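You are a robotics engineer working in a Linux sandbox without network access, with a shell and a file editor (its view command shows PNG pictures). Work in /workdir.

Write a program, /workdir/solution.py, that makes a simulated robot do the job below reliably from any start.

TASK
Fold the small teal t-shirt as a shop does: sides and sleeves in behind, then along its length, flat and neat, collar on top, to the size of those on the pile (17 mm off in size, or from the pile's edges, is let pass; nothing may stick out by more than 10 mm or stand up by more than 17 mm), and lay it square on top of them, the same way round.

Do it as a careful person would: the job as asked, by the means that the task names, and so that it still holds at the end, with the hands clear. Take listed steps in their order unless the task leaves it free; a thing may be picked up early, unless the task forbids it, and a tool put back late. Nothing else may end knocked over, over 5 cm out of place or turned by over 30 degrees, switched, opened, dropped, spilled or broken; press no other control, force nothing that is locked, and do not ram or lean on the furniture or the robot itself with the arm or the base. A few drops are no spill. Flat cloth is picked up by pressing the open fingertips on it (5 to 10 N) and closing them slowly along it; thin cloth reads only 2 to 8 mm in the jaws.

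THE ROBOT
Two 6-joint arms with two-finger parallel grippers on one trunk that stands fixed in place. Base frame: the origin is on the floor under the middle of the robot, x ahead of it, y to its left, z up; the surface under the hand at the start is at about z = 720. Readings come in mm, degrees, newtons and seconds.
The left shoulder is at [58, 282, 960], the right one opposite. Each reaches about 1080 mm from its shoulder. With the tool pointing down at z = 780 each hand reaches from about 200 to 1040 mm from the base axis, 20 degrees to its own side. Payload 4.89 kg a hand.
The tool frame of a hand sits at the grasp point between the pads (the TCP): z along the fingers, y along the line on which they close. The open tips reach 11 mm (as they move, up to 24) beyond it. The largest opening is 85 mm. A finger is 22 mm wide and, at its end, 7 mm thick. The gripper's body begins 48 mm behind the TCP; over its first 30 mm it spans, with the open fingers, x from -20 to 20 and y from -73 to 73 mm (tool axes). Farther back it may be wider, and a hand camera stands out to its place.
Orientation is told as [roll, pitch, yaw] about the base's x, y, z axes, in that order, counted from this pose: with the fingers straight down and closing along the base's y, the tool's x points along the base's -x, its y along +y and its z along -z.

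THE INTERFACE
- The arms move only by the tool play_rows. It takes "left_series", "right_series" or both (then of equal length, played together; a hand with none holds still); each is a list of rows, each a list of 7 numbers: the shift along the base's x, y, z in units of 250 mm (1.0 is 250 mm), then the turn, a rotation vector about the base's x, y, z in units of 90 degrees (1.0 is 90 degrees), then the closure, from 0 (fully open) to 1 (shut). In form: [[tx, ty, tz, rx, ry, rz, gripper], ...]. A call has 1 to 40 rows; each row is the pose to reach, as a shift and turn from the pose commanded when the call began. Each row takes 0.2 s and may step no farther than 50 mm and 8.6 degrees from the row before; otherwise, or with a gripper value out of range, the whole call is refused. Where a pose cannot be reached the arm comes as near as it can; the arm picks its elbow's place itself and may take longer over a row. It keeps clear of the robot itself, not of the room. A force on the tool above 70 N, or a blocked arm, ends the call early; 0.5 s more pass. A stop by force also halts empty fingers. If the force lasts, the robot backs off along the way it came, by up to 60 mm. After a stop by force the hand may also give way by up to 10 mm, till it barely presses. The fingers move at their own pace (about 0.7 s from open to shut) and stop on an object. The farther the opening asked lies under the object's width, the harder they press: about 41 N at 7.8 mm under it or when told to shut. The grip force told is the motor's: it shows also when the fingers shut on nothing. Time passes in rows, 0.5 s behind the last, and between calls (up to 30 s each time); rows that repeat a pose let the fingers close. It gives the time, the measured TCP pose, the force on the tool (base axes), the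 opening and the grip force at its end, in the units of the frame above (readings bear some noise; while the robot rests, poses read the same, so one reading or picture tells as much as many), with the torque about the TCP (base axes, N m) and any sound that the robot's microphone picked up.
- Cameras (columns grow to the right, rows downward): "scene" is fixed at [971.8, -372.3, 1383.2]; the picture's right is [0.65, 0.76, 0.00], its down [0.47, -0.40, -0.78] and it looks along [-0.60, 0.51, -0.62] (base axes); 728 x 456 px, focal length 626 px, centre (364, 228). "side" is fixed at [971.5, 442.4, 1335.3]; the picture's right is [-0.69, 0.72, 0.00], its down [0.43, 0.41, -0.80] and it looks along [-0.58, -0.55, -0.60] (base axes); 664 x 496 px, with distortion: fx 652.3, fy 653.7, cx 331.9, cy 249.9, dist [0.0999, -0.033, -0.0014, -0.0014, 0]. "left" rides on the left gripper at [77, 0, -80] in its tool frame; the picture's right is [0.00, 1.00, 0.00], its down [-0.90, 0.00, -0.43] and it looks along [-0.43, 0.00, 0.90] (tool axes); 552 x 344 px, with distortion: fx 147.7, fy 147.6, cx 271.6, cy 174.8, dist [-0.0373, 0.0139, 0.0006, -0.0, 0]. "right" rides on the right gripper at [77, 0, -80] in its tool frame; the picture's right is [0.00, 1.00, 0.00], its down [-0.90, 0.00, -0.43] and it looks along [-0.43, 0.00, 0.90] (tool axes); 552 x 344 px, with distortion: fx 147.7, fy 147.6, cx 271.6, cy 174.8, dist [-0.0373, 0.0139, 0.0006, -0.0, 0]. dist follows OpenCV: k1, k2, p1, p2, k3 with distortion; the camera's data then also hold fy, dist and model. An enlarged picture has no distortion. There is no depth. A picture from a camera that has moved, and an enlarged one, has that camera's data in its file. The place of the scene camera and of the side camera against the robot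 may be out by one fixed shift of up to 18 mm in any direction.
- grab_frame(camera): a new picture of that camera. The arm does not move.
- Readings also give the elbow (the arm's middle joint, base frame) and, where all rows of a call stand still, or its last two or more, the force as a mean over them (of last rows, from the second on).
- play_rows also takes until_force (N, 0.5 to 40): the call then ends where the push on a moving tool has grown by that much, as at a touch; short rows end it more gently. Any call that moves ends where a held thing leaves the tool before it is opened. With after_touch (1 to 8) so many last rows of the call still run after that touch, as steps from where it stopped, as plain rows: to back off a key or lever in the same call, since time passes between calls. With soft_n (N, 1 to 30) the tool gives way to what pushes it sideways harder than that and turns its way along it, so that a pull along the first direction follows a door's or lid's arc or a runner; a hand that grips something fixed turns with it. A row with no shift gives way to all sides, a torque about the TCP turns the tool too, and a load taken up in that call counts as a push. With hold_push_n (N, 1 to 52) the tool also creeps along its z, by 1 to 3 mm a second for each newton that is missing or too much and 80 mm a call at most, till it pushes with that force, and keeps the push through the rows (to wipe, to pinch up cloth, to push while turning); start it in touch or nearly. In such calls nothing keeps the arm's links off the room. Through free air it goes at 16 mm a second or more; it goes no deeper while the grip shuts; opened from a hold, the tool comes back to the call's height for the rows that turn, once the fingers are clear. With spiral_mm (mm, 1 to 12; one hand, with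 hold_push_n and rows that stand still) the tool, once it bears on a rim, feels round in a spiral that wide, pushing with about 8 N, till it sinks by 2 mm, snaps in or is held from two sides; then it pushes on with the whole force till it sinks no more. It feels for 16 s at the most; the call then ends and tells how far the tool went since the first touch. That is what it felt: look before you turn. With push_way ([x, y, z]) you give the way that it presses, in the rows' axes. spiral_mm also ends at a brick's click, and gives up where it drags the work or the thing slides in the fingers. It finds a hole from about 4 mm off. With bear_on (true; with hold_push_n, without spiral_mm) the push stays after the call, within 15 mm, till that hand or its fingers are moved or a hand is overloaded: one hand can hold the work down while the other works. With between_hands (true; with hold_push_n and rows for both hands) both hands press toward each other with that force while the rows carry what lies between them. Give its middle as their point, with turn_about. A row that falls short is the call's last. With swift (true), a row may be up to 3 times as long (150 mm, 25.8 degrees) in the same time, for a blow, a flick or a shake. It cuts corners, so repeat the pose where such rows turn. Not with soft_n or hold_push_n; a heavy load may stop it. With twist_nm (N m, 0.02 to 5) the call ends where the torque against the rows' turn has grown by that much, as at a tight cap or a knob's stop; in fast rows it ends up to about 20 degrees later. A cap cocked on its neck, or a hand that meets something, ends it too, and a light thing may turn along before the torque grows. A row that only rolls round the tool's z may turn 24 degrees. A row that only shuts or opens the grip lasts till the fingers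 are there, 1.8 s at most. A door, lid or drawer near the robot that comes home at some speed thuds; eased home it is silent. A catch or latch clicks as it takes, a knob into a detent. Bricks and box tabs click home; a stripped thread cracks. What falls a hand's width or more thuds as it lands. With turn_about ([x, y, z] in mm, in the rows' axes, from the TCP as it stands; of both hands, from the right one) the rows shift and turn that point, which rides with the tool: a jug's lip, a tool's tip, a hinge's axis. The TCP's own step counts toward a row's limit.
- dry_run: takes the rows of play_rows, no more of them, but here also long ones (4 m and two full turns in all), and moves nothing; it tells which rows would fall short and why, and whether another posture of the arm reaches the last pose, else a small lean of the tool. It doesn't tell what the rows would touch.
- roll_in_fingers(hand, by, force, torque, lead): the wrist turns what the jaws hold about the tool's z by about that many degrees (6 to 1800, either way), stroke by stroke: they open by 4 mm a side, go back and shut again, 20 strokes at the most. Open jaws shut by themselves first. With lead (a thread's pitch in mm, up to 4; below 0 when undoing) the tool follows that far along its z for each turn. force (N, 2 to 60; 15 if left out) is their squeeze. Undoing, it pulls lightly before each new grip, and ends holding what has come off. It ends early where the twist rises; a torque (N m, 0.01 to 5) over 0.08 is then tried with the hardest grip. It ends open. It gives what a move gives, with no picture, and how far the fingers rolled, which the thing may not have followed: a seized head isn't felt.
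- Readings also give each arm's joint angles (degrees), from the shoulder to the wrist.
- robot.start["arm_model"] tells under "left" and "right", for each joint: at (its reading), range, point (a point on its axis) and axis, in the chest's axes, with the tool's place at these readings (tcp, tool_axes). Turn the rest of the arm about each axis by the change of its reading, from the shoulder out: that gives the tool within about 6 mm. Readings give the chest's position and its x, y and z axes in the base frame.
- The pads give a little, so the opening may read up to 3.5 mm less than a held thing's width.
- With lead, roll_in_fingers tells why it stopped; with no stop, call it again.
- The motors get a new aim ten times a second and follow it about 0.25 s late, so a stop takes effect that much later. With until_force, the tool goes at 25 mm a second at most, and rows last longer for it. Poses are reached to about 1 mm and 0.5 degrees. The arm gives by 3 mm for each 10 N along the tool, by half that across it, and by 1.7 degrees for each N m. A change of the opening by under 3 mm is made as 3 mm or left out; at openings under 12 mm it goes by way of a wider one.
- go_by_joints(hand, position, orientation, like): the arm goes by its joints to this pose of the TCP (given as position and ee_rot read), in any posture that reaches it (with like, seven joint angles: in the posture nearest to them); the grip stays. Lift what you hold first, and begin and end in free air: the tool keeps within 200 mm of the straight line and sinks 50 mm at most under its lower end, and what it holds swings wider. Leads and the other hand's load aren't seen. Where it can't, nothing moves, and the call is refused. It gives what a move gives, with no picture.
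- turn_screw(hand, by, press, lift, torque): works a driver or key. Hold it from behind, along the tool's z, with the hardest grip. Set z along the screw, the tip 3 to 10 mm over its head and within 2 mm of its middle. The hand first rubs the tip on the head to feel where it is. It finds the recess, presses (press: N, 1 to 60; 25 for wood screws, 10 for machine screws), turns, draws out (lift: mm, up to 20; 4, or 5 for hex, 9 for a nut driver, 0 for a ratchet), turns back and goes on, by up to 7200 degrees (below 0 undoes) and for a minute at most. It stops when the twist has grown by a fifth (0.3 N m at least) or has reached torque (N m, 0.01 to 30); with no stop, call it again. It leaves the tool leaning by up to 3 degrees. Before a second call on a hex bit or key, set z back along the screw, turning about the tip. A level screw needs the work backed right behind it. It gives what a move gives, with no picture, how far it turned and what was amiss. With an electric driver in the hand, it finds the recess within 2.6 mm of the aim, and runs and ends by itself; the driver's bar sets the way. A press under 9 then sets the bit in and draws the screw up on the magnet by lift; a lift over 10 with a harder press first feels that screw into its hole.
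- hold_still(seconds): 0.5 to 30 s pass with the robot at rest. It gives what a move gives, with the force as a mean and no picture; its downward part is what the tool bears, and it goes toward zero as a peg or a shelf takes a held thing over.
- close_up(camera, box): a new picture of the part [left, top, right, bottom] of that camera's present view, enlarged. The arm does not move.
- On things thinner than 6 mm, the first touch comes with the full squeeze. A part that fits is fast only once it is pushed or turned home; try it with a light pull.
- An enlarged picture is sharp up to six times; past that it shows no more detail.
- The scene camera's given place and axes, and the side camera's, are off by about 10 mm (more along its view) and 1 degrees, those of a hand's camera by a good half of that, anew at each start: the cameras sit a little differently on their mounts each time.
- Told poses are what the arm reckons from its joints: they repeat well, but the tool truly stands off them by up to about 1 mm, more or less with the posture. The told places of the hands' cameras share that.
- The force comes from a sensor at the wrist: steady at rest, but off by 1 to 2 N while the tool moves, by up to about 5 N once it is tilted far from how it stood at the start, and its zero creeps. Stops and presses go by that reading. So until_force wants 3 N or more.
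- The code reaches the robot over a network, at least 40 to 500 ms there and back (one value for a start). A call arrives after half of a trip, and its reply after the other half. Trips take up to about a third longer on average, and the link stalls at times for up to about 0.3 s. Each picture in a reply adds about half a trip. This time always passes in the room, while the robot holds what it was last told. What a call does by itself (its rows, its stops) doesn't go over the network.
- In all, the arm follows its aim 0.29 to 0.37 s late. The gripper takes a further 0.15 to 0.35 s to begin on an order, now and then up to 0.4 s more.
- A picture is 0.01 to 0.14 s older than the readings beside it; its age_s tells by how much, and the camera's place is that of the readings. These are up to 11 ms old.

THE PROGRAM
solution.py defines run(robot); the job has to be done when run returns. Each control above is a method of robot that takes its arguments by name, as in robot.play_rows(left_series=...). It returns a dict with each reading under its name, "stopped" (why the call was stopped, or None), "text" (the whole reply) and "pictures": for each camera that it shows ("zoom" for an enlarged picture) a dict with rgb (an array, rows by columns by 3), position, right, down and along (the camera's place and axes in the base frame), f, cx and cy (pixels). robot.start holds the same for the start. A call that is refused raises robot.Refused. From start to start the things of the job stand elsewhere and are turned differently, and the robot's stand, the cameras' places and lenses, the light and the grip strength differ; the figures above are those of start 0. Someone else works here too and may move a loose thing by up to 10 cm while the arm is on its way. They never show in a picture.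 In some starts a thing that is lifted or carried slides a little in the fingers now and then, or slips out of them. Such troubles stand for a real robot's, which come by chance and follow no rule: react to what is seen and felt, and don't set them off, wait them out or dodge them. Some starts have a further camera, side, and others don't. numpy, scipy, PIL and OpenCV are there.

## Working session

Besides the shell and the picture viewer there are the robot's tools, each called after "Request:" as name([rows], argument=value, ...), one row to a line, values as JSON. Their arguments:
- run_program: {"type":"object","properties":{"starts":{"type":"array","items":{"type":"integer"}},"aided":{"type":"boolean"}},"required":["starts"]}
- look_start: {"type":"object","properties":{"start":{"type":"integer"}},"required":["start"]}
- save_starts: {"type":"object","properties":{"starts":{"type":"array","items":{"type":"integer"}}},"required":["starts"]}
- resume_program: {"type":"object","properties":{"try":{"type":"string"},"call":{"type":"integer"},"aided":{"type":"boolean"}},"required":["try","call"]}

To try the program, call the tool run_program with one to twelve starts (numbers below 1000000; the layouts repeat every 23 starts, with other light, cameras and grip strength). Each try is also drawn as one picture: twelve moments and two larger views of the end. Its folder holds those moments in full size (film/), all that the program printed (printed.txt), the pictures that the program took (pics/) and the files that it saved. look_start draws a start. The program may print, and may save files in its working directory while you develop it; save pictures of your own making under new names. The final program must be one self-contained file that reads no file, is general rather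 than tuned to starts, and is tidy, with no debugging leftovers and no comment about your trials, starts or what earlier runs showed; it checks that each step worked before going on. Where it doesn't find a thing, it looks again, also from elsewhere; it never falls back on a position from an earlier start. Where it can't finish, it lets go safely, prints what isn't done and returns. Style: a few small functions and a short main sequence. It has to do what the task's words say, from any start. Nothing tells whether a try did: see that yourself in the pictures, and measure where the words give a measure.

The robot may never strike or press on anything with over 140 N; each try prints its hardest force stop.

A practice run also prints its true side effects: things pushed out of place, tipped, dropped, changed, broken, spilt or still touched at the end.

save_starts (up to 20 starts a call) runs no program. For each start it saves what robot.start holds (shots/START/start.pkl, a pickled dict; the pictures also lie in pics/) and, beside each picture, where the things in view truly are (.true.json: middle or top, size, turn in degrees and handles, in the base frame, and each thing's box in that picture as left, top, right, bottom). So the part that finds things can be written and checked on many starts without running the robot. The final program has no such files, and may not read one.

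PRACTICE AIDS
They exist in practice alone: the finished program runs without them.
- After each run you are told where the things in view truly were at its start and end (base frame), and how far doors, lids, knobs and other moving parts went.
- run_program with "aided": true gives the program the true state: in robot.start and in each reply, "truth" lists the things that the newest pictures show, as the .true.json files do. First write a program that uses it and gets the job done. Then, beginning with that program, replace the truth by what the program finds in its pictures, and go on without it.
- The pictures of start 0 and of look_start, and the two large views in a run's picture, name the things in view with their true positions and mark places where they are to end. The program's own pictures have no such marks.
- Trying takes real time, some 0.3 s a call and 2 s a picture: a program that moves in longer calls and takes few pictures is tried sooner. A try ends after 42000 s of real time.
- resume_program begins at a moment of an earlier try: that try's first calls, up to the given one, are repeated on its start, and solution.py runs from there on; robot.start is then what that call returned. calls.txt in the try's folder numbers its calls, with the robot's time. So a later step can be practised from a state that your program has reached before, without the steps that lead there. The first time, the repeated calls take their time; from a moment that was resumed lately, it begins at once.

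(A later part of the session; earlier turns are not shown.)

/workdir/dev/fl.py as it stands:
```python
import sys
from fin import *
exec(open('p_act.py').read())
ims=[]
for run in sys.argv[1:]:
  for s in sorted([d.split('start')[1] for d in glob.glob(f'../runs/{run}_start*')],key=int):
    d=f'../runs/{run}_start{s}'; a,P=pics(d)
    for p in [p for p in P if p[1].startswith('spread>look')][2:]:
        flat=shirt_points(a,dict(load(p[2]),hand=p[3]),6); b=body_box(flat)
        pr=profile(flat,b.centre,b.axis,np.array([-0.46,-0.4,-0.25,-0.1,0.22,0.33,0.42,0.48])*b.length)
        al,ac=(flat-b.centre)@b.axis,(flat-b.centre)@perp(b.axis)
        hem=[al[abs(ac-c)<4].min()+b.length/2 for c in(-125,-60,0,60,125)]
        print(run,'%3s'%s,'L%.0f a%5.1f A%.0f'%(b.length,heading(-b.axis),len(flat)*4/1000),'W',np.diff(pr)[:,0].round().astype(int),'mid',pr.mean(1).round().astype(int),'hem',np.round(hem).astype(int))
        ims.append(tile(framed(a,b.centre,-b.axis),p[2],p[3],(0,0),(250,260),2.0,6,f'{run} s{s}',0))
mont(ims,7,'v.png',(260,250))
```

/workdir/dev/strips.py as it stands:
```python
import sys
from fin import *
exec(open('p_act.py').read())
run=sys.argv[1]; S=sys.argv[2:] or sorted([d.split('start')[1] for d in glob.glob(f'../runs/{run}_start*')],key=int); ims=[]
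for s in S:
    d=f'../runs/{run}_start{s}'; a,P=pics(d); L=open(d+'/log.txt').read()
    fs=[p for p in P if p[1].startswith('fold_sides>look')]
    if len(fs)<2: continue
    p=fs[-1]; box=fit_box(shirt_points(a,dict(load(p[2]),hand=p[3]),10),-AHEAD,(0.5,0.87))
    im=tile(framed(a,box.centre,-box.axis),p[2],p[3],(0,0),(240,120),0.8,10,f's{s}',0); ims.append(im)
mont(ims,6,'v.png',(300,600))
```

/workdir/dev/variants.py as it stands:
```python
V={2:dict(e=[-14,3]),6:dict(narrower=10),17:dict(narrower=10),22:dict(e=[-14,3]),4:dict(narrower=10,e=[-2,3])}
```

View /workdir/dev/v.png

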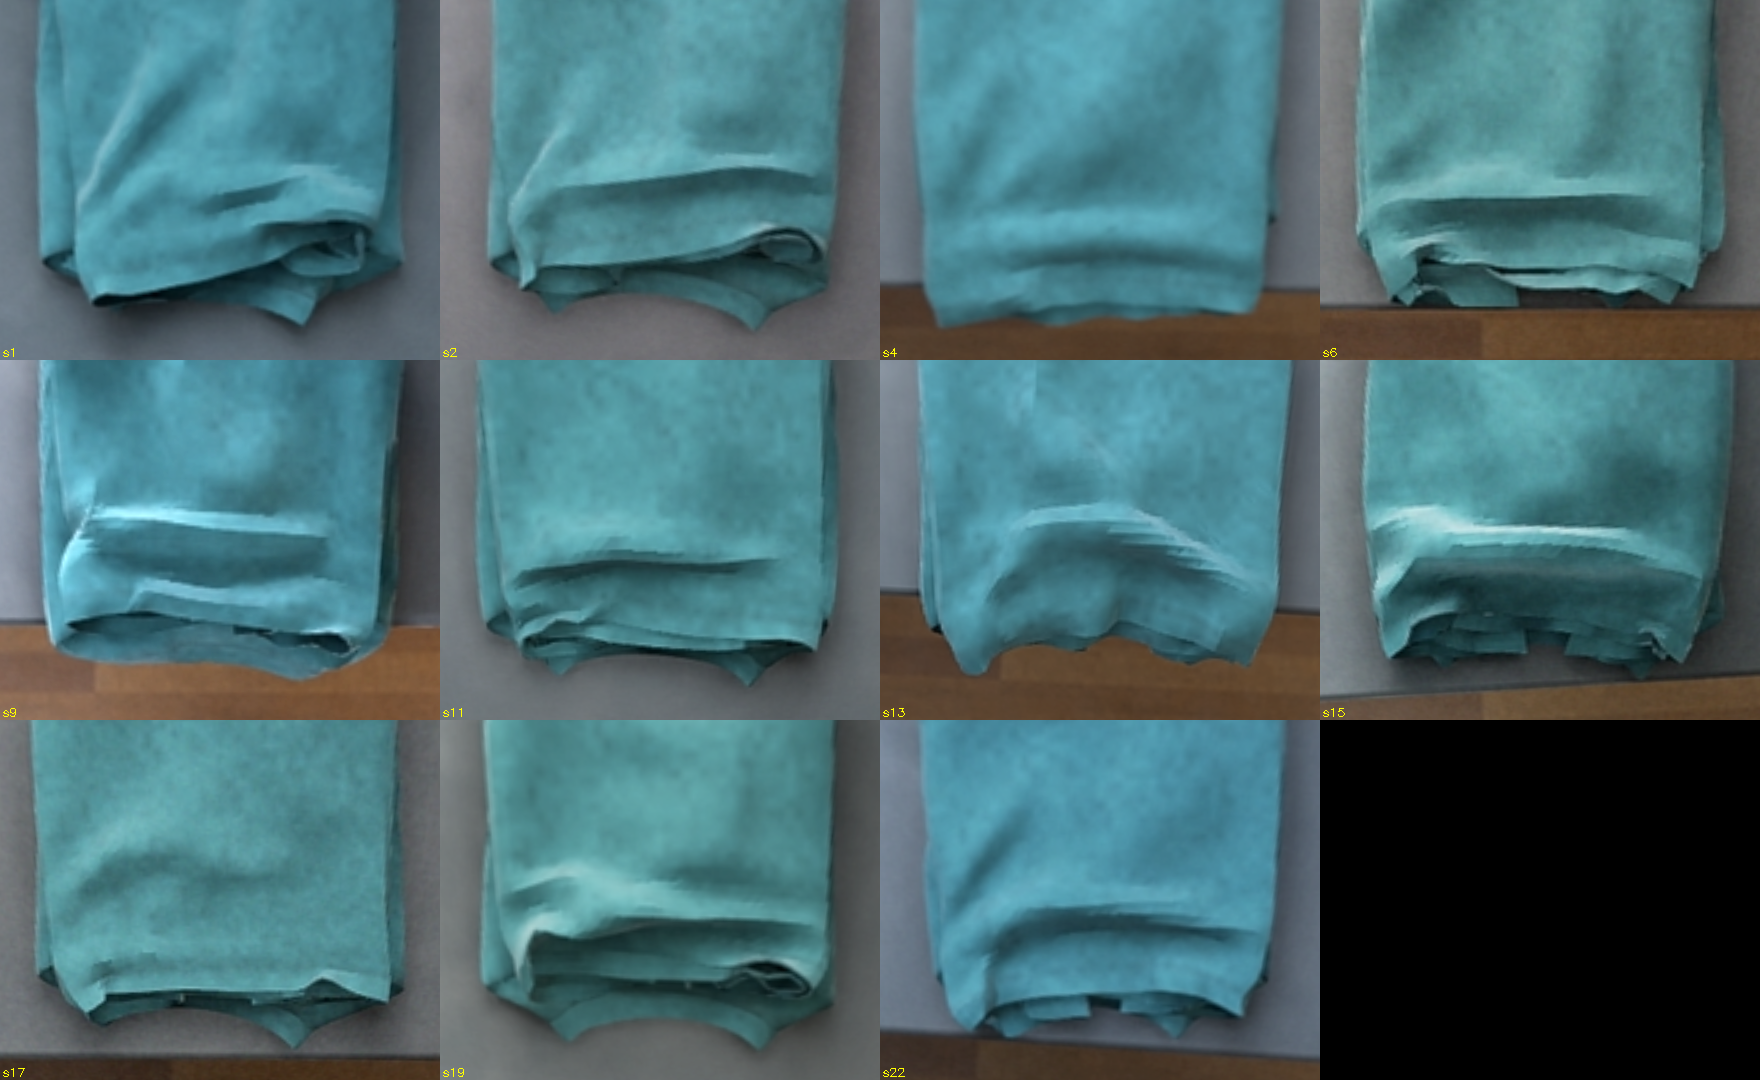

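```bash
cd /workdir/dev; python3 strips.py 020
```

```text
(no output)
```

View /workdir/dev/v.png

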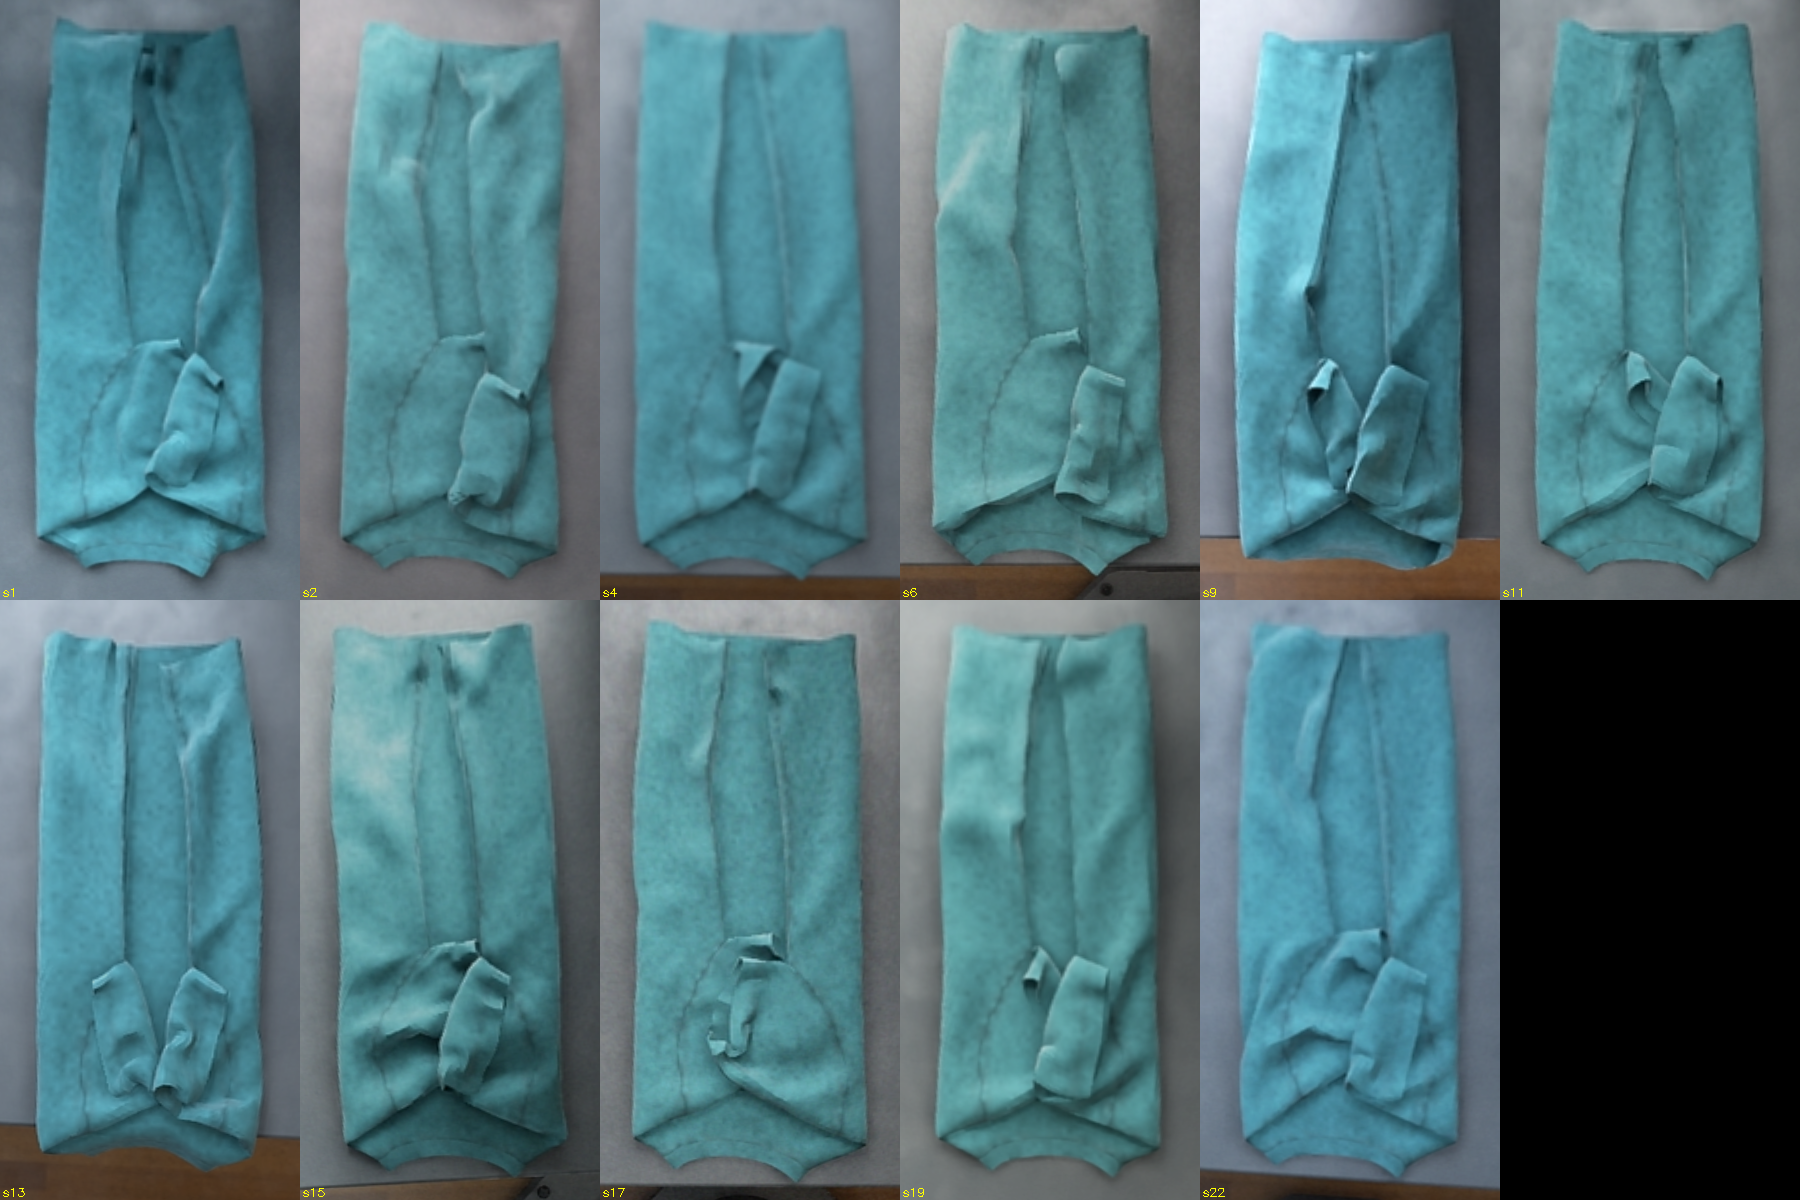

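```bash
cd /workdir/dev; cp p_act.py p_act_020.py; cp p_base.py p_base_020.py; cp tail.py tail_020.py
sed -i "s/len(flat)\*4\/1000)/(abs(ac)<160).sum()*4\/100)/; s/'L%.0f a%5.1f A%.0f'/'L%.0f a%5.1f A%.0f'/" fl.py; python3 fl.py 017 018 019 020 | cut -c1-62 | sort -k5,6 | awk '{print}' | sed 's/a /a/' | sort -t A -k2 | head -30
```

```text
018  16 L439 a 1.0 A1247 W [298 300 300 304 366 368 204  92] 
019  21 L450 a-2.4 A1251 W [294 298 308 314 384 367 210 106] 
020   9 L446 a-1.2 A1255 W [158 294 298 304 380 402 276  92] 
020  22 L441 a 3.8 A1259 W [287 295 303 309 415 383 235 126] 
020  13 L436 a 4.6 A1268 W [299 301 307 311 381 403 257 130] 
019  11 L440 a-0.2 A1269 W [288 294 300 304 420 390 238 128] 
017   1 L441 a 3.6 A1279 W [299 303 309 313 421 385 230 134] 
020   8 L437 a 0.5 A1280 W [312 310 310 312 336 342 214 110] 
018  22 L443 a 3.6 A1281 W [297 303 311 315 419 387 224 124] 
019   9 L434 a 6.3 A1283 W [300 306 314 317 423 408 268 141] 
020   1 L441 a 2.6 A1286 W [310 310 310 307 409 386 226 106] 
019  12 L445 a 3.4 A1288 W [291 301 307 313 419 387 226 128] 
019  13 L438 a 4.7 A1292 W [309 309 313 317 417 389 251 120] 
017   4 L439 a 4.2 A1292 W [321 319 317 317 415 385 235  36] 
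018  16 L440 a 2.2 A1293 W [316 314 318 316 376 366 224 106] 
018  11 L449 a 1.2 A1294 W [296 300 308 314 390 408 226 124] 
019  15 L440 a 5.4 A1297 W [301 309 314 318 416 390 231 135] 
018  21 L443 a 1.9 A1297 W [306 312 318 318 410 388 232 134] 
017  13 L436 a 3.5 A1297 W [313 315 317 319 417 405 255 124] 
017   0 L445 a 1.2 A1299 W [310 310 308 312 376 388 230 136] 
020   9 L441 a 1.4 A1299 W [318 316 316 314 376 406 276  48] 
017  18 L434 a 1.2 A1300 W [314 316 318 318 438 384 260 148] 
018  12 L441 a 4.1 A1302 W [307 311 317 319 379 377 241 136] 
019   7 L447 a-0.5 A1303 W [318 300 308 312 402 390 248 128] 
017   6 L440 a 0.5 A1303 W [320 318 320 320 384 390 228 124] 
018  19 L443 a 2.6 A1304 W [305 309 314 318 395 412 238 134] 
018  17 L439 a-0.9 A1304 W [320 318 318 318 386 410 242 122] 
018  20 L438 a 3.9 A1305 W [313 317 317 319 411 395 257 122] 
020   4 L441 a 2.1 A1305 W [316 312 314 316 408 396 226 124] 
019  20 L438 a 0.3 A1305 W [318 320 322 320 440 412 276 138] 
```

```bash
cd /workdir/dev; wc -l p_base.py p_act.py tail.py variants.py; cat p_base.py
```

```text
  460 p_base.py
  516 p_act.py
  183 tail.py
    1 variants.py
 1160 total
"""Folds the teal t-shirt as a shop does and lays it on the pile.

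All places are in a table frame: x runs from the table's front edge inward, y to the left
along that edge from the middle of the free lane, z up from the table top (mm, degrees).
A hand pose is [x, y, z of the shut fingertips, yaw, lean toward x, lean toward y, jaw gap].
"""
from collections import namedtuple
from itertools import combinations, product

import cv2
import numpy as np
from scipy.interpolate import interp1d
from scipy.optimize import least_squares
from scipy.spatial.transform import Rotation

HANDS = ('left', 'right')
SIDE = {'left': 1, 'right': -1}
OTHER = {'left': 'right', 'right': 'left'}
TABLE_Z = 720.0
FINGER = 24.0                       # shut fingertips beyond the TCP
OPEN = 85.0
SPAN = 490.0                        # the shirt from sleeve to sleeve
AREA = 133500.0                     # it covers at least so much when it lies without pleats
WALL_GAP = 75.0                     # between the table's right end and the wall
RIM = 13.0                          # a folded shirt's outline lies so far under its top
NUDGE = 42.0                        # the pile may be slid by so much
TOLERANCE = 17.0
AHEAD, LEFT = np.array([1.0, 0.0]), np.array([0.0, 1.0])

Box = namedtuple('Box', 'centre axis length width')
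# A point of the cloth's edge, the way out of the cloth there, a yaw to stay near, and the fingers' lean.
Grip = namedtuple('Grip', 'edge outward yaw lean', defaults=[np.zeros(2)])
# How far inside the edge the inner finger lands, the jaw gap, the tilt that lowers the outer finger, the push,
# and the shove inward that makes up for the way the closing finger drags the cloth.
Bite = namedtuple('Bite', 'depth gap tilt force shove', defaults=[0])
# On the crease: the fingers' sideways lean, their distance from the shirt's middle, and from the line between the hands.
Hold = namedtuple('Hold', 'slant across skew', defaults=[0])
HEAP = Bite(22.5, 45, 0, 7)
LOOSE_SLEEVE = Bite(28, 40, 0, 7)
HEM = Bite(20, 32, 5, 7)
SIDE_EDGE = Bite(19, 32, 2, 7, 14)
SLEEVE = Bite(21, 32, 3, 7, 10)
STRIP = Bite(28, 40, 7, 9, 16)
CREASE = Bite(28, 40, 9, 10)


class Failed(Exception):
    """A step did not work and cannot be made good."""


# ---------------------------------------------------------------- geometry

def unit(v):
    return np.asarray(v, float) / max(np.linalg.norm(v), 1e-9)


def perp(v):
    return np.array([-v[1], v[0]])


def heading(v):
    return np.degrees(np.arctan2(v[1], v[0]))


def toward(angle):
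    return np.array([np.cos(np.radians(angle)), np.sin(np.radians(angle))])


def clearance(box, point):
    offset = point - box.centre
    return np.hypot(max(0, abs(offset @ box.axis) - box.length / 2), max(0, abs(offset @ perp(box.axis)) - box.width / 2))


def extreme(points, way):
    return points[np.argmax(points @ way)]


def pose(xy, z, yaw=0.0, lean=(0, 0), gap=0.0):
    return np.array([xy[0], xy[1], z, yaw, lean[0], lean[1], gap], float)


def jaw_yaw(axis, near):
    """The yaw nearest to `near` at which the jaws close along `axis`."""
    return (heading(axis) - near) % 180 - 90 + near


def attitude(turn):
    """The yaw and lean of a turn."""
    axes = turn.as_matrix()
    lean = -unit(axes[:2, 2]) * np.degrees(np.arccos(min(1, axes[2, 2])))
    return (Rotation.from_rotvec([-lean[1], lean[0], 0], degrees=True) * turn).as_rotvec(degrees=True)[2], lean


def tool_pose(poses):
    """TCP positions and turns of hand poses."""
    turn = (Rotation.from_rotvec(poses[:, [5, 4, 4]] * [1, -1, 0], degrees=True)
            * Rotation.from_rotvec(poses[:, [3, 3, 3]] * [0, 0, 1], degrees=True))
    axes = turn.as_matrix()
    tcp = poses[:, :3] + FINGER * axes[:, :, 2]
    tcp[:, 2] += 9 * np.abs(axes[:, 2, 0])
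    return tcp, turn


# ---------------------------------------------------------------- arms

class Arms:
    """Moves both hands and takes their pictures, in the table frame."""

    def __init__(self, robot):
        self.robot, self.reading = robot, robot.start
        self.mount = {hand: np.zeros(6) for hand in HANDS}
        self.at = {hand: pose((0, 0), 0, gap=OPEN) for hand in HANDS}
        self.origin, self.turn = np.array([0, 0, TABLE_Z]), Rotation.identity()
        self.wall = np.array([-50, -2000])      # the corner at which the wall on the right begins
        self.last_view = None
        self.shift_frame((0, 0), 0)

    def shift_frame(self, origin, angle):
        self.origin = self.origin + self.turn.apply([*origin, 0])
        self.turn = self.turn * Rotation.from_euler('z', angle, degrees=True)
        self.base = {hand: self.local([60, 420 * SIDE[hand], 960]) for hand in HANDS}
        for hand in HANDS:
            self.resync(hand)

    def local(self, point):
        return self.turn.inv().apply(np.asarray(point) - self.origin)

    def resync(self, hand):
        """Takes the hand's pose from the last reading."""
        turn = self.turn.inv() * Rotation.from_euler('xyz', self.reading[hand + '_ee_rot'], degrees=True)
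        axes = turn.as_matrix()
        tip = self.local(self.reading[hand + '_position']) - FINGER * axes[:, 2]
        self.at[hand] = pose(tip, tip[2] - 9 * abs(axes[2, 0]), *attitude(turn), self.at[hand][6])

    def joints(self, hand, poses):
        """The places of the elbow and the three wrist joints at these poses, and the arm's stretch."""
        tcp, turn = tool_pose(np.atleast_2d(poses))
        back = turn.as_matrix()[:, :, 2]
        third = tcp + 242 * back - self.base[hand]
        plane = (np.arctan2(third[:, 1], third[:, 0])
                 + SIDE[hand] * np.arcsin(np.minimum(1, 134 / np.hypot(third[:, 0], third[:, 1]))))
        ahead, across = np.c_[np.cos(plane), np.sin(plane), 0 * plane], np.c_[-np.sin(plane), np.cos(plane), 0 * plane]
        link = np.cross(across, back)
        second = third - 100 * link / np.linalg.norm(link, axis=1, keepdims=True)
        first = second + 134 * SIDE[hand] * across
        stretch = np.linalg.norm(first, axis=1)
        rise = (np.arctan2(first[:, 2], (first * ahead).sum(1))
                + np.arccos(np.clip((stretch ** 2 + 425 ** 2 - 392 ** 2) / (850 * stretch), -1, 1)))
        elbow = 425 * (np.cos(rise)[:, None] * ahead + np.outer(np.sin(rise), [0, 0, 1]))
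        return np.array([elbow, first, second, third]) + self.base[hand], stretch

    def spare_reach(self, hand, poses):
        return 817 - self.joints(hand, poses)[1]

    def room(self, hand, poses):
        """How far the arm is from the shoulders, the chest and the wall."""
        joints, stretch = self.joints(hand, poses)
        wrist = (joints[1:] - self.local([0, 0, 0])) @ self.turn.as_matrix().T
        arm = np.vstack([np.linspace(joints[0], joints[1], 9), joints[2:]])
        return np.min([stretch - 170, np.linalg.norm((joints[3] - self.base[hand])[:, :2], axis=1) - 170,
                       np.linalg.norm((joints[1:] - self.base[OTHER[hand]])[..., :2], axis=2).min(0) - 275,
                       np.maximum(wrist[..., 0] - 210, np.abs(wrist[..., 1]) - 360).min(0),
                       np.maximum(arm[..., 1] - self.wall[1], self.wall[0] - arm[..., 0]).min(0) - 74], 0)

    def roomy(self, paths):
        """The paths, with the tools' lean changed, for all alike, as little as gives the arms room."""
        changes = np.zeros((33 * 33, 7))
        changes[:, 4:6] = np.mgrid[-48:49:3, -48:49:3].reshape(2, -1).T
        best = [changes[0] * 0]
        for index in range(25, 201, 25):
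            if all(self.room(hand, path[index])[0] > 0 for hand, path in paths.items()):
                best.append(best[0])
                continue
            cost = (changes ** 2 + (changes - best[-1]) ** 2 / 2).sum(1)
            for hand, path in paths.items():
                options = path[index] + changes
                cost += 20 * np.minimum(0, self.room(hand, options)) ** 2 + 1e4 * (np.linalg.norm(options[:, 4:6], axis=1) > 46)
            best.append(changes[np.argmin(cost)])
        change = interp1d(range(0, 201, 25), best, axis=0)(range(201))
        return {hand: self.leaned(hand, path + change) for hand, path in paths.items()}

    def leaned(self, hand, poses, along=None, margin=10):
        """The poses, leaning away from the arm (only along `along`, if given) as far as reach demands."""
        poses = np.array(poses, float, ndmin=2)
        out = poses[:, :2] - self.base[hand][:2]
        if along is not None:
            out = np.outer(out @ along, along)
        out /= np.linalg.norm(out, axis=1, keepdims=True) + 1e-9
        steepest = np.interp(poses[:, 2], [0, 220], [45, 72])
        for _ in range(180):
            short = (self.spare_reach(hand, poses) < margin) & ((poses[:, 4:6] * out).sum(1) < steepest)
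            if not short.any():
                break
            poses[short, 4:6] += 0.5 * out[short]
        return poses

    def reaches(self, hand, target, lean=35):
        target = self.leaned(hand, target)
        return np.linalg.norm(target[0, 4:6]) <= lean and self.spare_reach(hand, target)[0] > 5

    def plan(self, ways, step):
        """Rows through each hand's waypoints, within the limits of a step."""
        rows = {hand: [self.at[hand]] for hand in ways}
        for leg, limit in enumerate(np.broadcast_to(step, len(next(iter(ways.values()))))):
            fine = self.roomy({hand: np.linspace(rows[hand][-1], way[leg], 201) for hand, way in ways.items()})
            cost = np.full(200, 1e-9)
            for poses in fine.values():
                tcp, turn = tool_pose(poses)
                cost = np.max([cost, np.linalg.norm(np.diff(tcp, axis=0), axis=1) / limit,
                               np.degrees((turn[1:] * turn[:-1].inv()).magnitude()) / 7.6], axis=0)
            total = np.r_[0, np.cumsum(cost)]
            marks = np.linspace(0, total[-1], int(np.ceil(total[-1])) + 1)[1:]
            for hand, poses in fine.items():
                rows[hand] += list(np.stack([np.interp(marks, total, column) for column in poses.T], 1))
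        return {hand: np.array(poses[1:]) for hand, poses in rows.items()}

    def series(self, rows):
        arguments = {}
        for hand, poses in rows.items():
            tcp, turn = tool_pose(np.vstack([self.at[hand], poses]))
            arguments[hand + '_series'] = np.c_[self.turn.apply(tcp[1:] - tcp[0]) / 250,
                                                self.turn.apply((turn[1:] * turn[0].inv()).as_rotvec(degrees=True)) / 90,
                                                np.clip(1 - poses[:, 6] / OPEN, 0, 1)].tolist()
        return arguments

    def can_move(self, ways):
        rows = {hand: poses[:40] for hand, poses in self.plan(ways, 48).items()}
        return 'short' not in self.robot.dry_run(**self.series(rows))['text']

    def move(self, ways, step=48, **options):
        """Moves through the waypoints; False where the move was stopped or fell short."""
        rows = self.plan(ways, step)
        for first in range(0, len(next(iter(rows.values()))), 40):
            part = {hand: poses[first:first + 40] for hand, poses in rows.items()}
            self.reading = self.robot.play_rows(**self.series(part), **options)
            self.at.update({hand: poses[-1] for hand, poses in part.items()})
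            if self.reading['stopped'] or 'short' in self.reading['text']:
                for hand in part:
                    self.resync(hand)
                return False
        return True

    def shifted(self, hand, xy=(0, 0), up=0, gap=None):
        target = self.at[hand] + pose(xy, up)
        target[6] = target[6] if gap is None else gap
        return target

    def raised(self, hand, z):
        return self.shifted(hand, up=max(0, z - self.at[hand][2]))

    def holds(self, hand):
        return 0.4 < self.reading[hand + '_grip_width'] < 20

    def push(self, hand):
        return self.reading[hand + '_force'][2]

    def picture(self, hand):
        """An enlarged picture of the part of a hand camera's view that the fingers leave free."""
        lens = self.robot.start['pictures'][hand]
        box = np.array([-1.03, -1.1, 1.03, 0.19]) * lens['f'] + [lens['cx'], lens['cy']] * 2
        reply = self.robot.close_up(camera=hand, box=[int(max(0, side)) for side in box])
        return dict(reply['pictures']['zoom'], hand=hand)

    def wide_picture(self, hand):
        return dict(self.robot.grab_frame(camera=hand)['pictures'][hand], hand=hand)

    def camera(self, picture, mount=None):
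        """Place and axes (as columns) of a picture's camera, corrected for how it sits on its mount."""
        mount = self.mount[picture['hand']] if mount is None else mount
        axes = self.turn.inv().as_matrix() @ np.c_[picture['right'], picture['down'], picture['along']]
        return (self.local(picture['position']) + axes @ mount[:3],
                axes @ Rotation.from_rotvec(mount[3:], degrees=True).as_matrix())


# ---------------------------------------------------------------- seeing

def top_view(arms, picture, z, centre=(250, 0), half=(480, 640), res=2.0):
    """The picture laid onto the plane at height z: colours (black where unseen) and each pixel's place."""
    grid = np.dstack(np.meshgrid(*[np.arange(c - h, c + h, res) for c, h in zip(centre, half)], indexing='ij'))
    place, axes = arms.camera(picture)
    ray = (np.dstack([grid, np.full(grid.shape[:2], z)]) - place) @ axes
    flat = np.clip(ray[..., :2] / np.maximum(ray[..., 2:], 1), -2.3, 2.3)
    k1, k2 = picture.get('dist', (0, 0))[:2]
    r2 = (flat ** 2).sum(2, keepdims=True)
    pixel = flat * (1 + k1 * r2 + k2 * r2 ** 2) * picture['f'] + [picture['cx'] - 0.5, picture['cy'] - 0.5]
    rgb = cv2.remap(np.maximum(picture['rgb'], 1), pixel.astype(np.float32), None, cv2.INTER_LINEAR)
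    return rgb.astype(np.float32), grid


def seen(rgb, margin=3):
    return cv2.erode((rgb.min(2) >= 1).astype(np.uint8), np.ones((2 * margin + 1,) * 2)) > 0


def channels(rgb):
    return cv2.GaussianBlur(rgb, (0, 0), 0.8).transpose(2, 0, 1)


def is_teal(rgb):
    """Where the picture is teal, allowing for its colour cast and its compressed highlights."""
    red, green, blue = channels(rgb)
    grey = (red > 0.8 * green) & (red < 1.12 * green) & (green > 60) & (green < 210)
    cast = np.median(red[grey] / green[grey]) if grey.sum() > 200 else 0.95
    true_red, true_green = (np.minimum(light, 200) - 55 * np.log(1 - np.clip(light - 200, 0, 53) / 56) for light in (red, green))
    return (true_red < 0.81 * cast * true_green - 2) & (red < 0.93 * cast * green) & (blue > 0.75 * green) & (blue < 1.38 * green)


def blobs(mask):
    """The filled patches of a mask, largest first."""
    mask = cv2.morphologyEx(mask.astype(np.uint8), cv2.MORPH_OPEN, np.ones((3, 3)))
    contours = cv2.findContours(mask, cv2.RETR_EXTERNAL, cv2.CHAIN_APPROX_SIMPLE)[0]
    return [cv2.drawContours(np.zeros_like(mask), [contour], 0, 1, -1) > 0
            for contour in sorted(contours, key=cv2.contourArea, reverse=True)[:6]]


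def shirt_points(arms, picture, z=6, **window):
    """The places, 2 mm apart, that the shirt covers; None where it is not in view."""
    rgb, grid = top_view(arms, picture, z, **window)
    patches = blobs(is_teal(rgb))
    return grid[patches[0]] if patches and patches[0].sum() > 400 else None


def shows_print(arms, picture):
    """Whether the shirt's yellow print faces up."""
    rgb, grid = top_view(arms, picture, 6)
    red, green, blue = channels(rgb)
    shirt = cv2.morphologyEx(blobs(is_teal(rgb))[0].astype(np.uint8), cv2.MORPH_CLOSE, np.ones((41, 41))) > 0
    return ((red > 1.4 * blue) & (green > 1.3 * blue) & shirt & (grid[..., 0] > 10)).sum() > 300


def profile(points, centre, axis, stations):
    """The right and left bound of the points at these stations along an axis."""
    along, across = (points - centre) @ axis, (points - centre) @ perp(axis)
    slices = [across[np.abs(along - station) <= max(3, np.abs(along - station).min())] for station in stations]
    return np.array([(part.min() - 1, part.max() + 1) for part in slices])


def fit_box(points, axis, band=(0.15, 0.75)):
    """The box whose sides follow those of the points within a band of their length."""
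    centre = points.mean(0)
    for _ in range(3):
        along = (points - centre) @ axis
        ends = np.partition(along, (6, -7))[[6, -7]]
        stations = ends[0] + np.linspace(*band, 21) * (ends[1] - ends[0])
        bounds = profile(points, centre, axis, stations)
        middle = bounds.mean(1)
        slope = np.median([(middle[j] - middle[i]) / (stations[j] - stations[i])
                           for i, j in combinations(range(21), 2)])
        offset = np.median(middle - slope * (stations - ends.mean()))
        centre, axis = centre + axis * ends.mean() + perp(axis) * offset, unit(axis + slope * perp(axis))
    return Box(centre, axis, ends[1] - ends[0] + 3, np.median(np.diff(bounds)))


def features(arms, picture):
    """Rays (in the camera's axes), descriptors and directions of a picture's distinct spots."""
    rgb, grid = top_view(arms, picture, 15, (130, 0), (520, 640), 1.6)
    grey = np.clip(np.log(rgb.mean(2) + 12) * 90 - 240, 0, 255).astype(np.uint8)
    spots, descriptors = cv2.SIFT_create(1000, contrastThreshold=0.01).detectAndCompute(grey, seen(rgb, 7).astype(np.uint8))
    places = grid[0, 0] + (np.array([spot.pt[::-1] for spot in spots]).reshape(-1, 2) - 0.25) * 1.6
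    place, axes = arms.camera(picture)
    rays = (np.c_[places, np.full(len(places), 15)] - place) @ axes
    return rays / np.linalg.norm(rays, axis=1, keepdims=True), descriptors, np.radians([spot.angle for spot in spots])


def ray_misses(camera_a, camera_b, rays_a, rays_b):
    """By how many pixels pairs of rays fail to meet."""
    a, b, baseline = rays_a @ camera_a[1].T, rays_b @ camera_b[1].T, camera_b[0] - camera_a[0]
    return 250 * np.cross(a, b) @ baseline / np.sqrt((np.cross(baseline, a) ** 2 + np.cross(baseline, b) ** 2).sum(1))


def calibrate(arms, pictures):
    """Finds how the hand cameras sit on their mounts, so that rays to the same spot meet."""
    found = [(index, features(arms, picture)) for index, picture in enumerate(pictures)]
    pairs = []
    for (i, a), (j, b) in combinations([entry for entry in found if len(entry[1][0]) > 10], 2):
        match = np.array([(best.queryIdx, best.trainIdx) for best, second in cv2.BFMatcher().knnMatch(a[1], b[1], k=2)
                          if best.distance < 0.8 * second.distance], int).reshape(-1, 2).T
        rays = a[0][match[0]], b[0][match[1]]
        good = ((np.abs(ray_misses(arms.camera(pictures[i]), arms.camera(pictures[j]), *rays)) < 9)
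                & (np.cos(a[2][match[0]] - b[2][match[1]]) > 0.95))
        pairs.append((i, j, rays[0][good], rays[1][good]))

    def residuals(mounts, scale):
        cameras = [arms.camera(p, mounts.reshape(2, 6)[HANDS.index(p['hand'])]) for p in pictures]
        miss = np.concatenate([[]] + [ray_misses(cameras[i], cameras[j], a, b) for i, j, a, b in pairs])
        return np.r_[scale * np.sign(miss) * np.sqrt(np.log1p((miss / scale) ** 2)),
                     mounts / np.tile([13, 13, 25, 1.3, 1.3, 1.3], 2)]

    mounts = np.zeros(12)
    for scale in (2, 0.4):
        mounts = least_squares(residuals, mounts, args=(scale,)).x
    arms.mount = dict(zip(HANDS, mounts.reshape(2, 6)))


def find_edge(arms, pictures, heap):
    """The table's front edge, as the straight border of the floor: its point before the heap and its normal's angle."""
    border = []
    for picture in pictures:
        rgb, grid = top_view(arms, picture, 0, heap, (600, 600), 3)
        red, green, blue = channels(rgb)
        floor = ((red > 1.15 * green) & (red > 1.45 * blue)).astype(np.uint8)
        floor = cv2.morphologyEx(floor, cv2.MORPH_OPEN, np.ones((3, 3))) > 0
        border.append(grid[floor & ~np.roll(floor, -1, 0) & seen(rgb)] + [1.5, 0] - heap)
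    border = np.vstack(border)
    votes = {angle: np.convolve(np.histogram(border @ toward(angle), np.arange(-500, -100, 2))[0], [1, 2, 2, 2, 1], 'same')
             for angle in np.arange(-70, 70, 0.5)}
    angle = max(votes, key=lambda key: votes[key].max())
    if votes[angle].max() < 120:
        return None
    return heap + toward(angle) * (2 * votes[angle].argmax() - 499), angle


def pile_points(arms, picture, z):
    """The places and colours of the pile's top shirt: the nearest coloured patch of a shirt's size."""
    rgb, grid = top_view(arms, picture, z)
    colour = cv2.GaussianBlur(rgb, (0, 0), 0.8)
    tint = colour / (colour.sum(2, keepdims=True) + 3)
    vivid = (np.ptp(colour, axis=2) > 0.45 * colour.max(2) + 3) & ~is_teal(rgb) & (grid[..., 0] > 15)
    patches = [patch for patch in blobs(vivid) if 6000 < patch.sum() < 22000]
    if not patches:
        return None
    patch = min(patches, key=lambda patch: abs(grid[patch][:, 1].mean()))
    top = blobs(patch & (np.linalg.norm(tint - np.median(tint[patch], 0), axis=2) < 0.085))[0]
    if not seen(rgb)[top].all():
        return None
    return grid[top], top, rgb


def pile_box(points, top, rgb):
    """The pile's box, its axis toward the end that shows the collar's seams."""
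    corners = cv2.boxPoints(cv2.minAreaRect(points.astype(np.float32)))
    axis = unit(max(corners[1] - corners[0], corners[2] - corners[1], key=np.linalg.norm))
    shade = np.log(cv2.GaussianBlur(rgb.sum(2), (0, 0), 1) + 9)
    seams = np.abs(shade - cv2.GaussianBlur(shade, (0, 0), 3))[top]
    inner = (cv2.erode(top.astype(np.uint8), np.ones((13, 13))) > 0)[top]
    along, across = (points - points.mean(0)) @ axis, (points - points.mean(0)) @ perp(axis)
    score = [seams[inner & (way * along > 30) & (np.abs(across) < 55)].mean() for way in (1, -1)]
    box = fit_box(points, axis if score[0] > score[1] else -axis)
    return box._replace(length=box.length + 5, width=box.width + 8)     # the rounded rim lies in shade


def left_bound(arms, pictures, beyond):
    """Where, left of `beyond`, other things begin on the table; they show as sharp edges in several pictures."""
    cluttered = 0
    for picture in pictures:
        rgb, grid = top_view(arms, picture, 10, (250, 0), (225, 600))
        shade = np.log(cv2.GaussianBlur(rgb.sum(2), (0, 0), 1) + 30)
        sharp = (np.hypot(*np.gradient(shade)) > 0.09) & seen(rgb, 5)
        cluttered = cluttered + cv2.dilate(sharp.astype(np.uint8), np.ones((5, 5)))
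    taken = grid[0, :, 1][(cluttered >= 2).sum(0) > 20]
    return taken[taken > beyond].min(initial=600) + 6


def table_end(arms, pictures, beyond):
    """Where, right of `beyond`, the table ends: the strongest straight step in shade that the pictures share."""
    steps = 0
    for picture in pictures:
        rgb, grid = top_view(arms, picture, 0, (250, beyond - 200), (230, 200))
        step = np.diff(np.log(cv2.GaussianBlur(rgb, (0, 0), 1.5) + 20), axis=1) * seen(rgb, 7)[:, 1:, None]
        steps = steps + np.abs(np.clip(step, -0.03, 0.03).mean(0)).sum(1)
    return grid[0, np.argmax(steps), 1]
```

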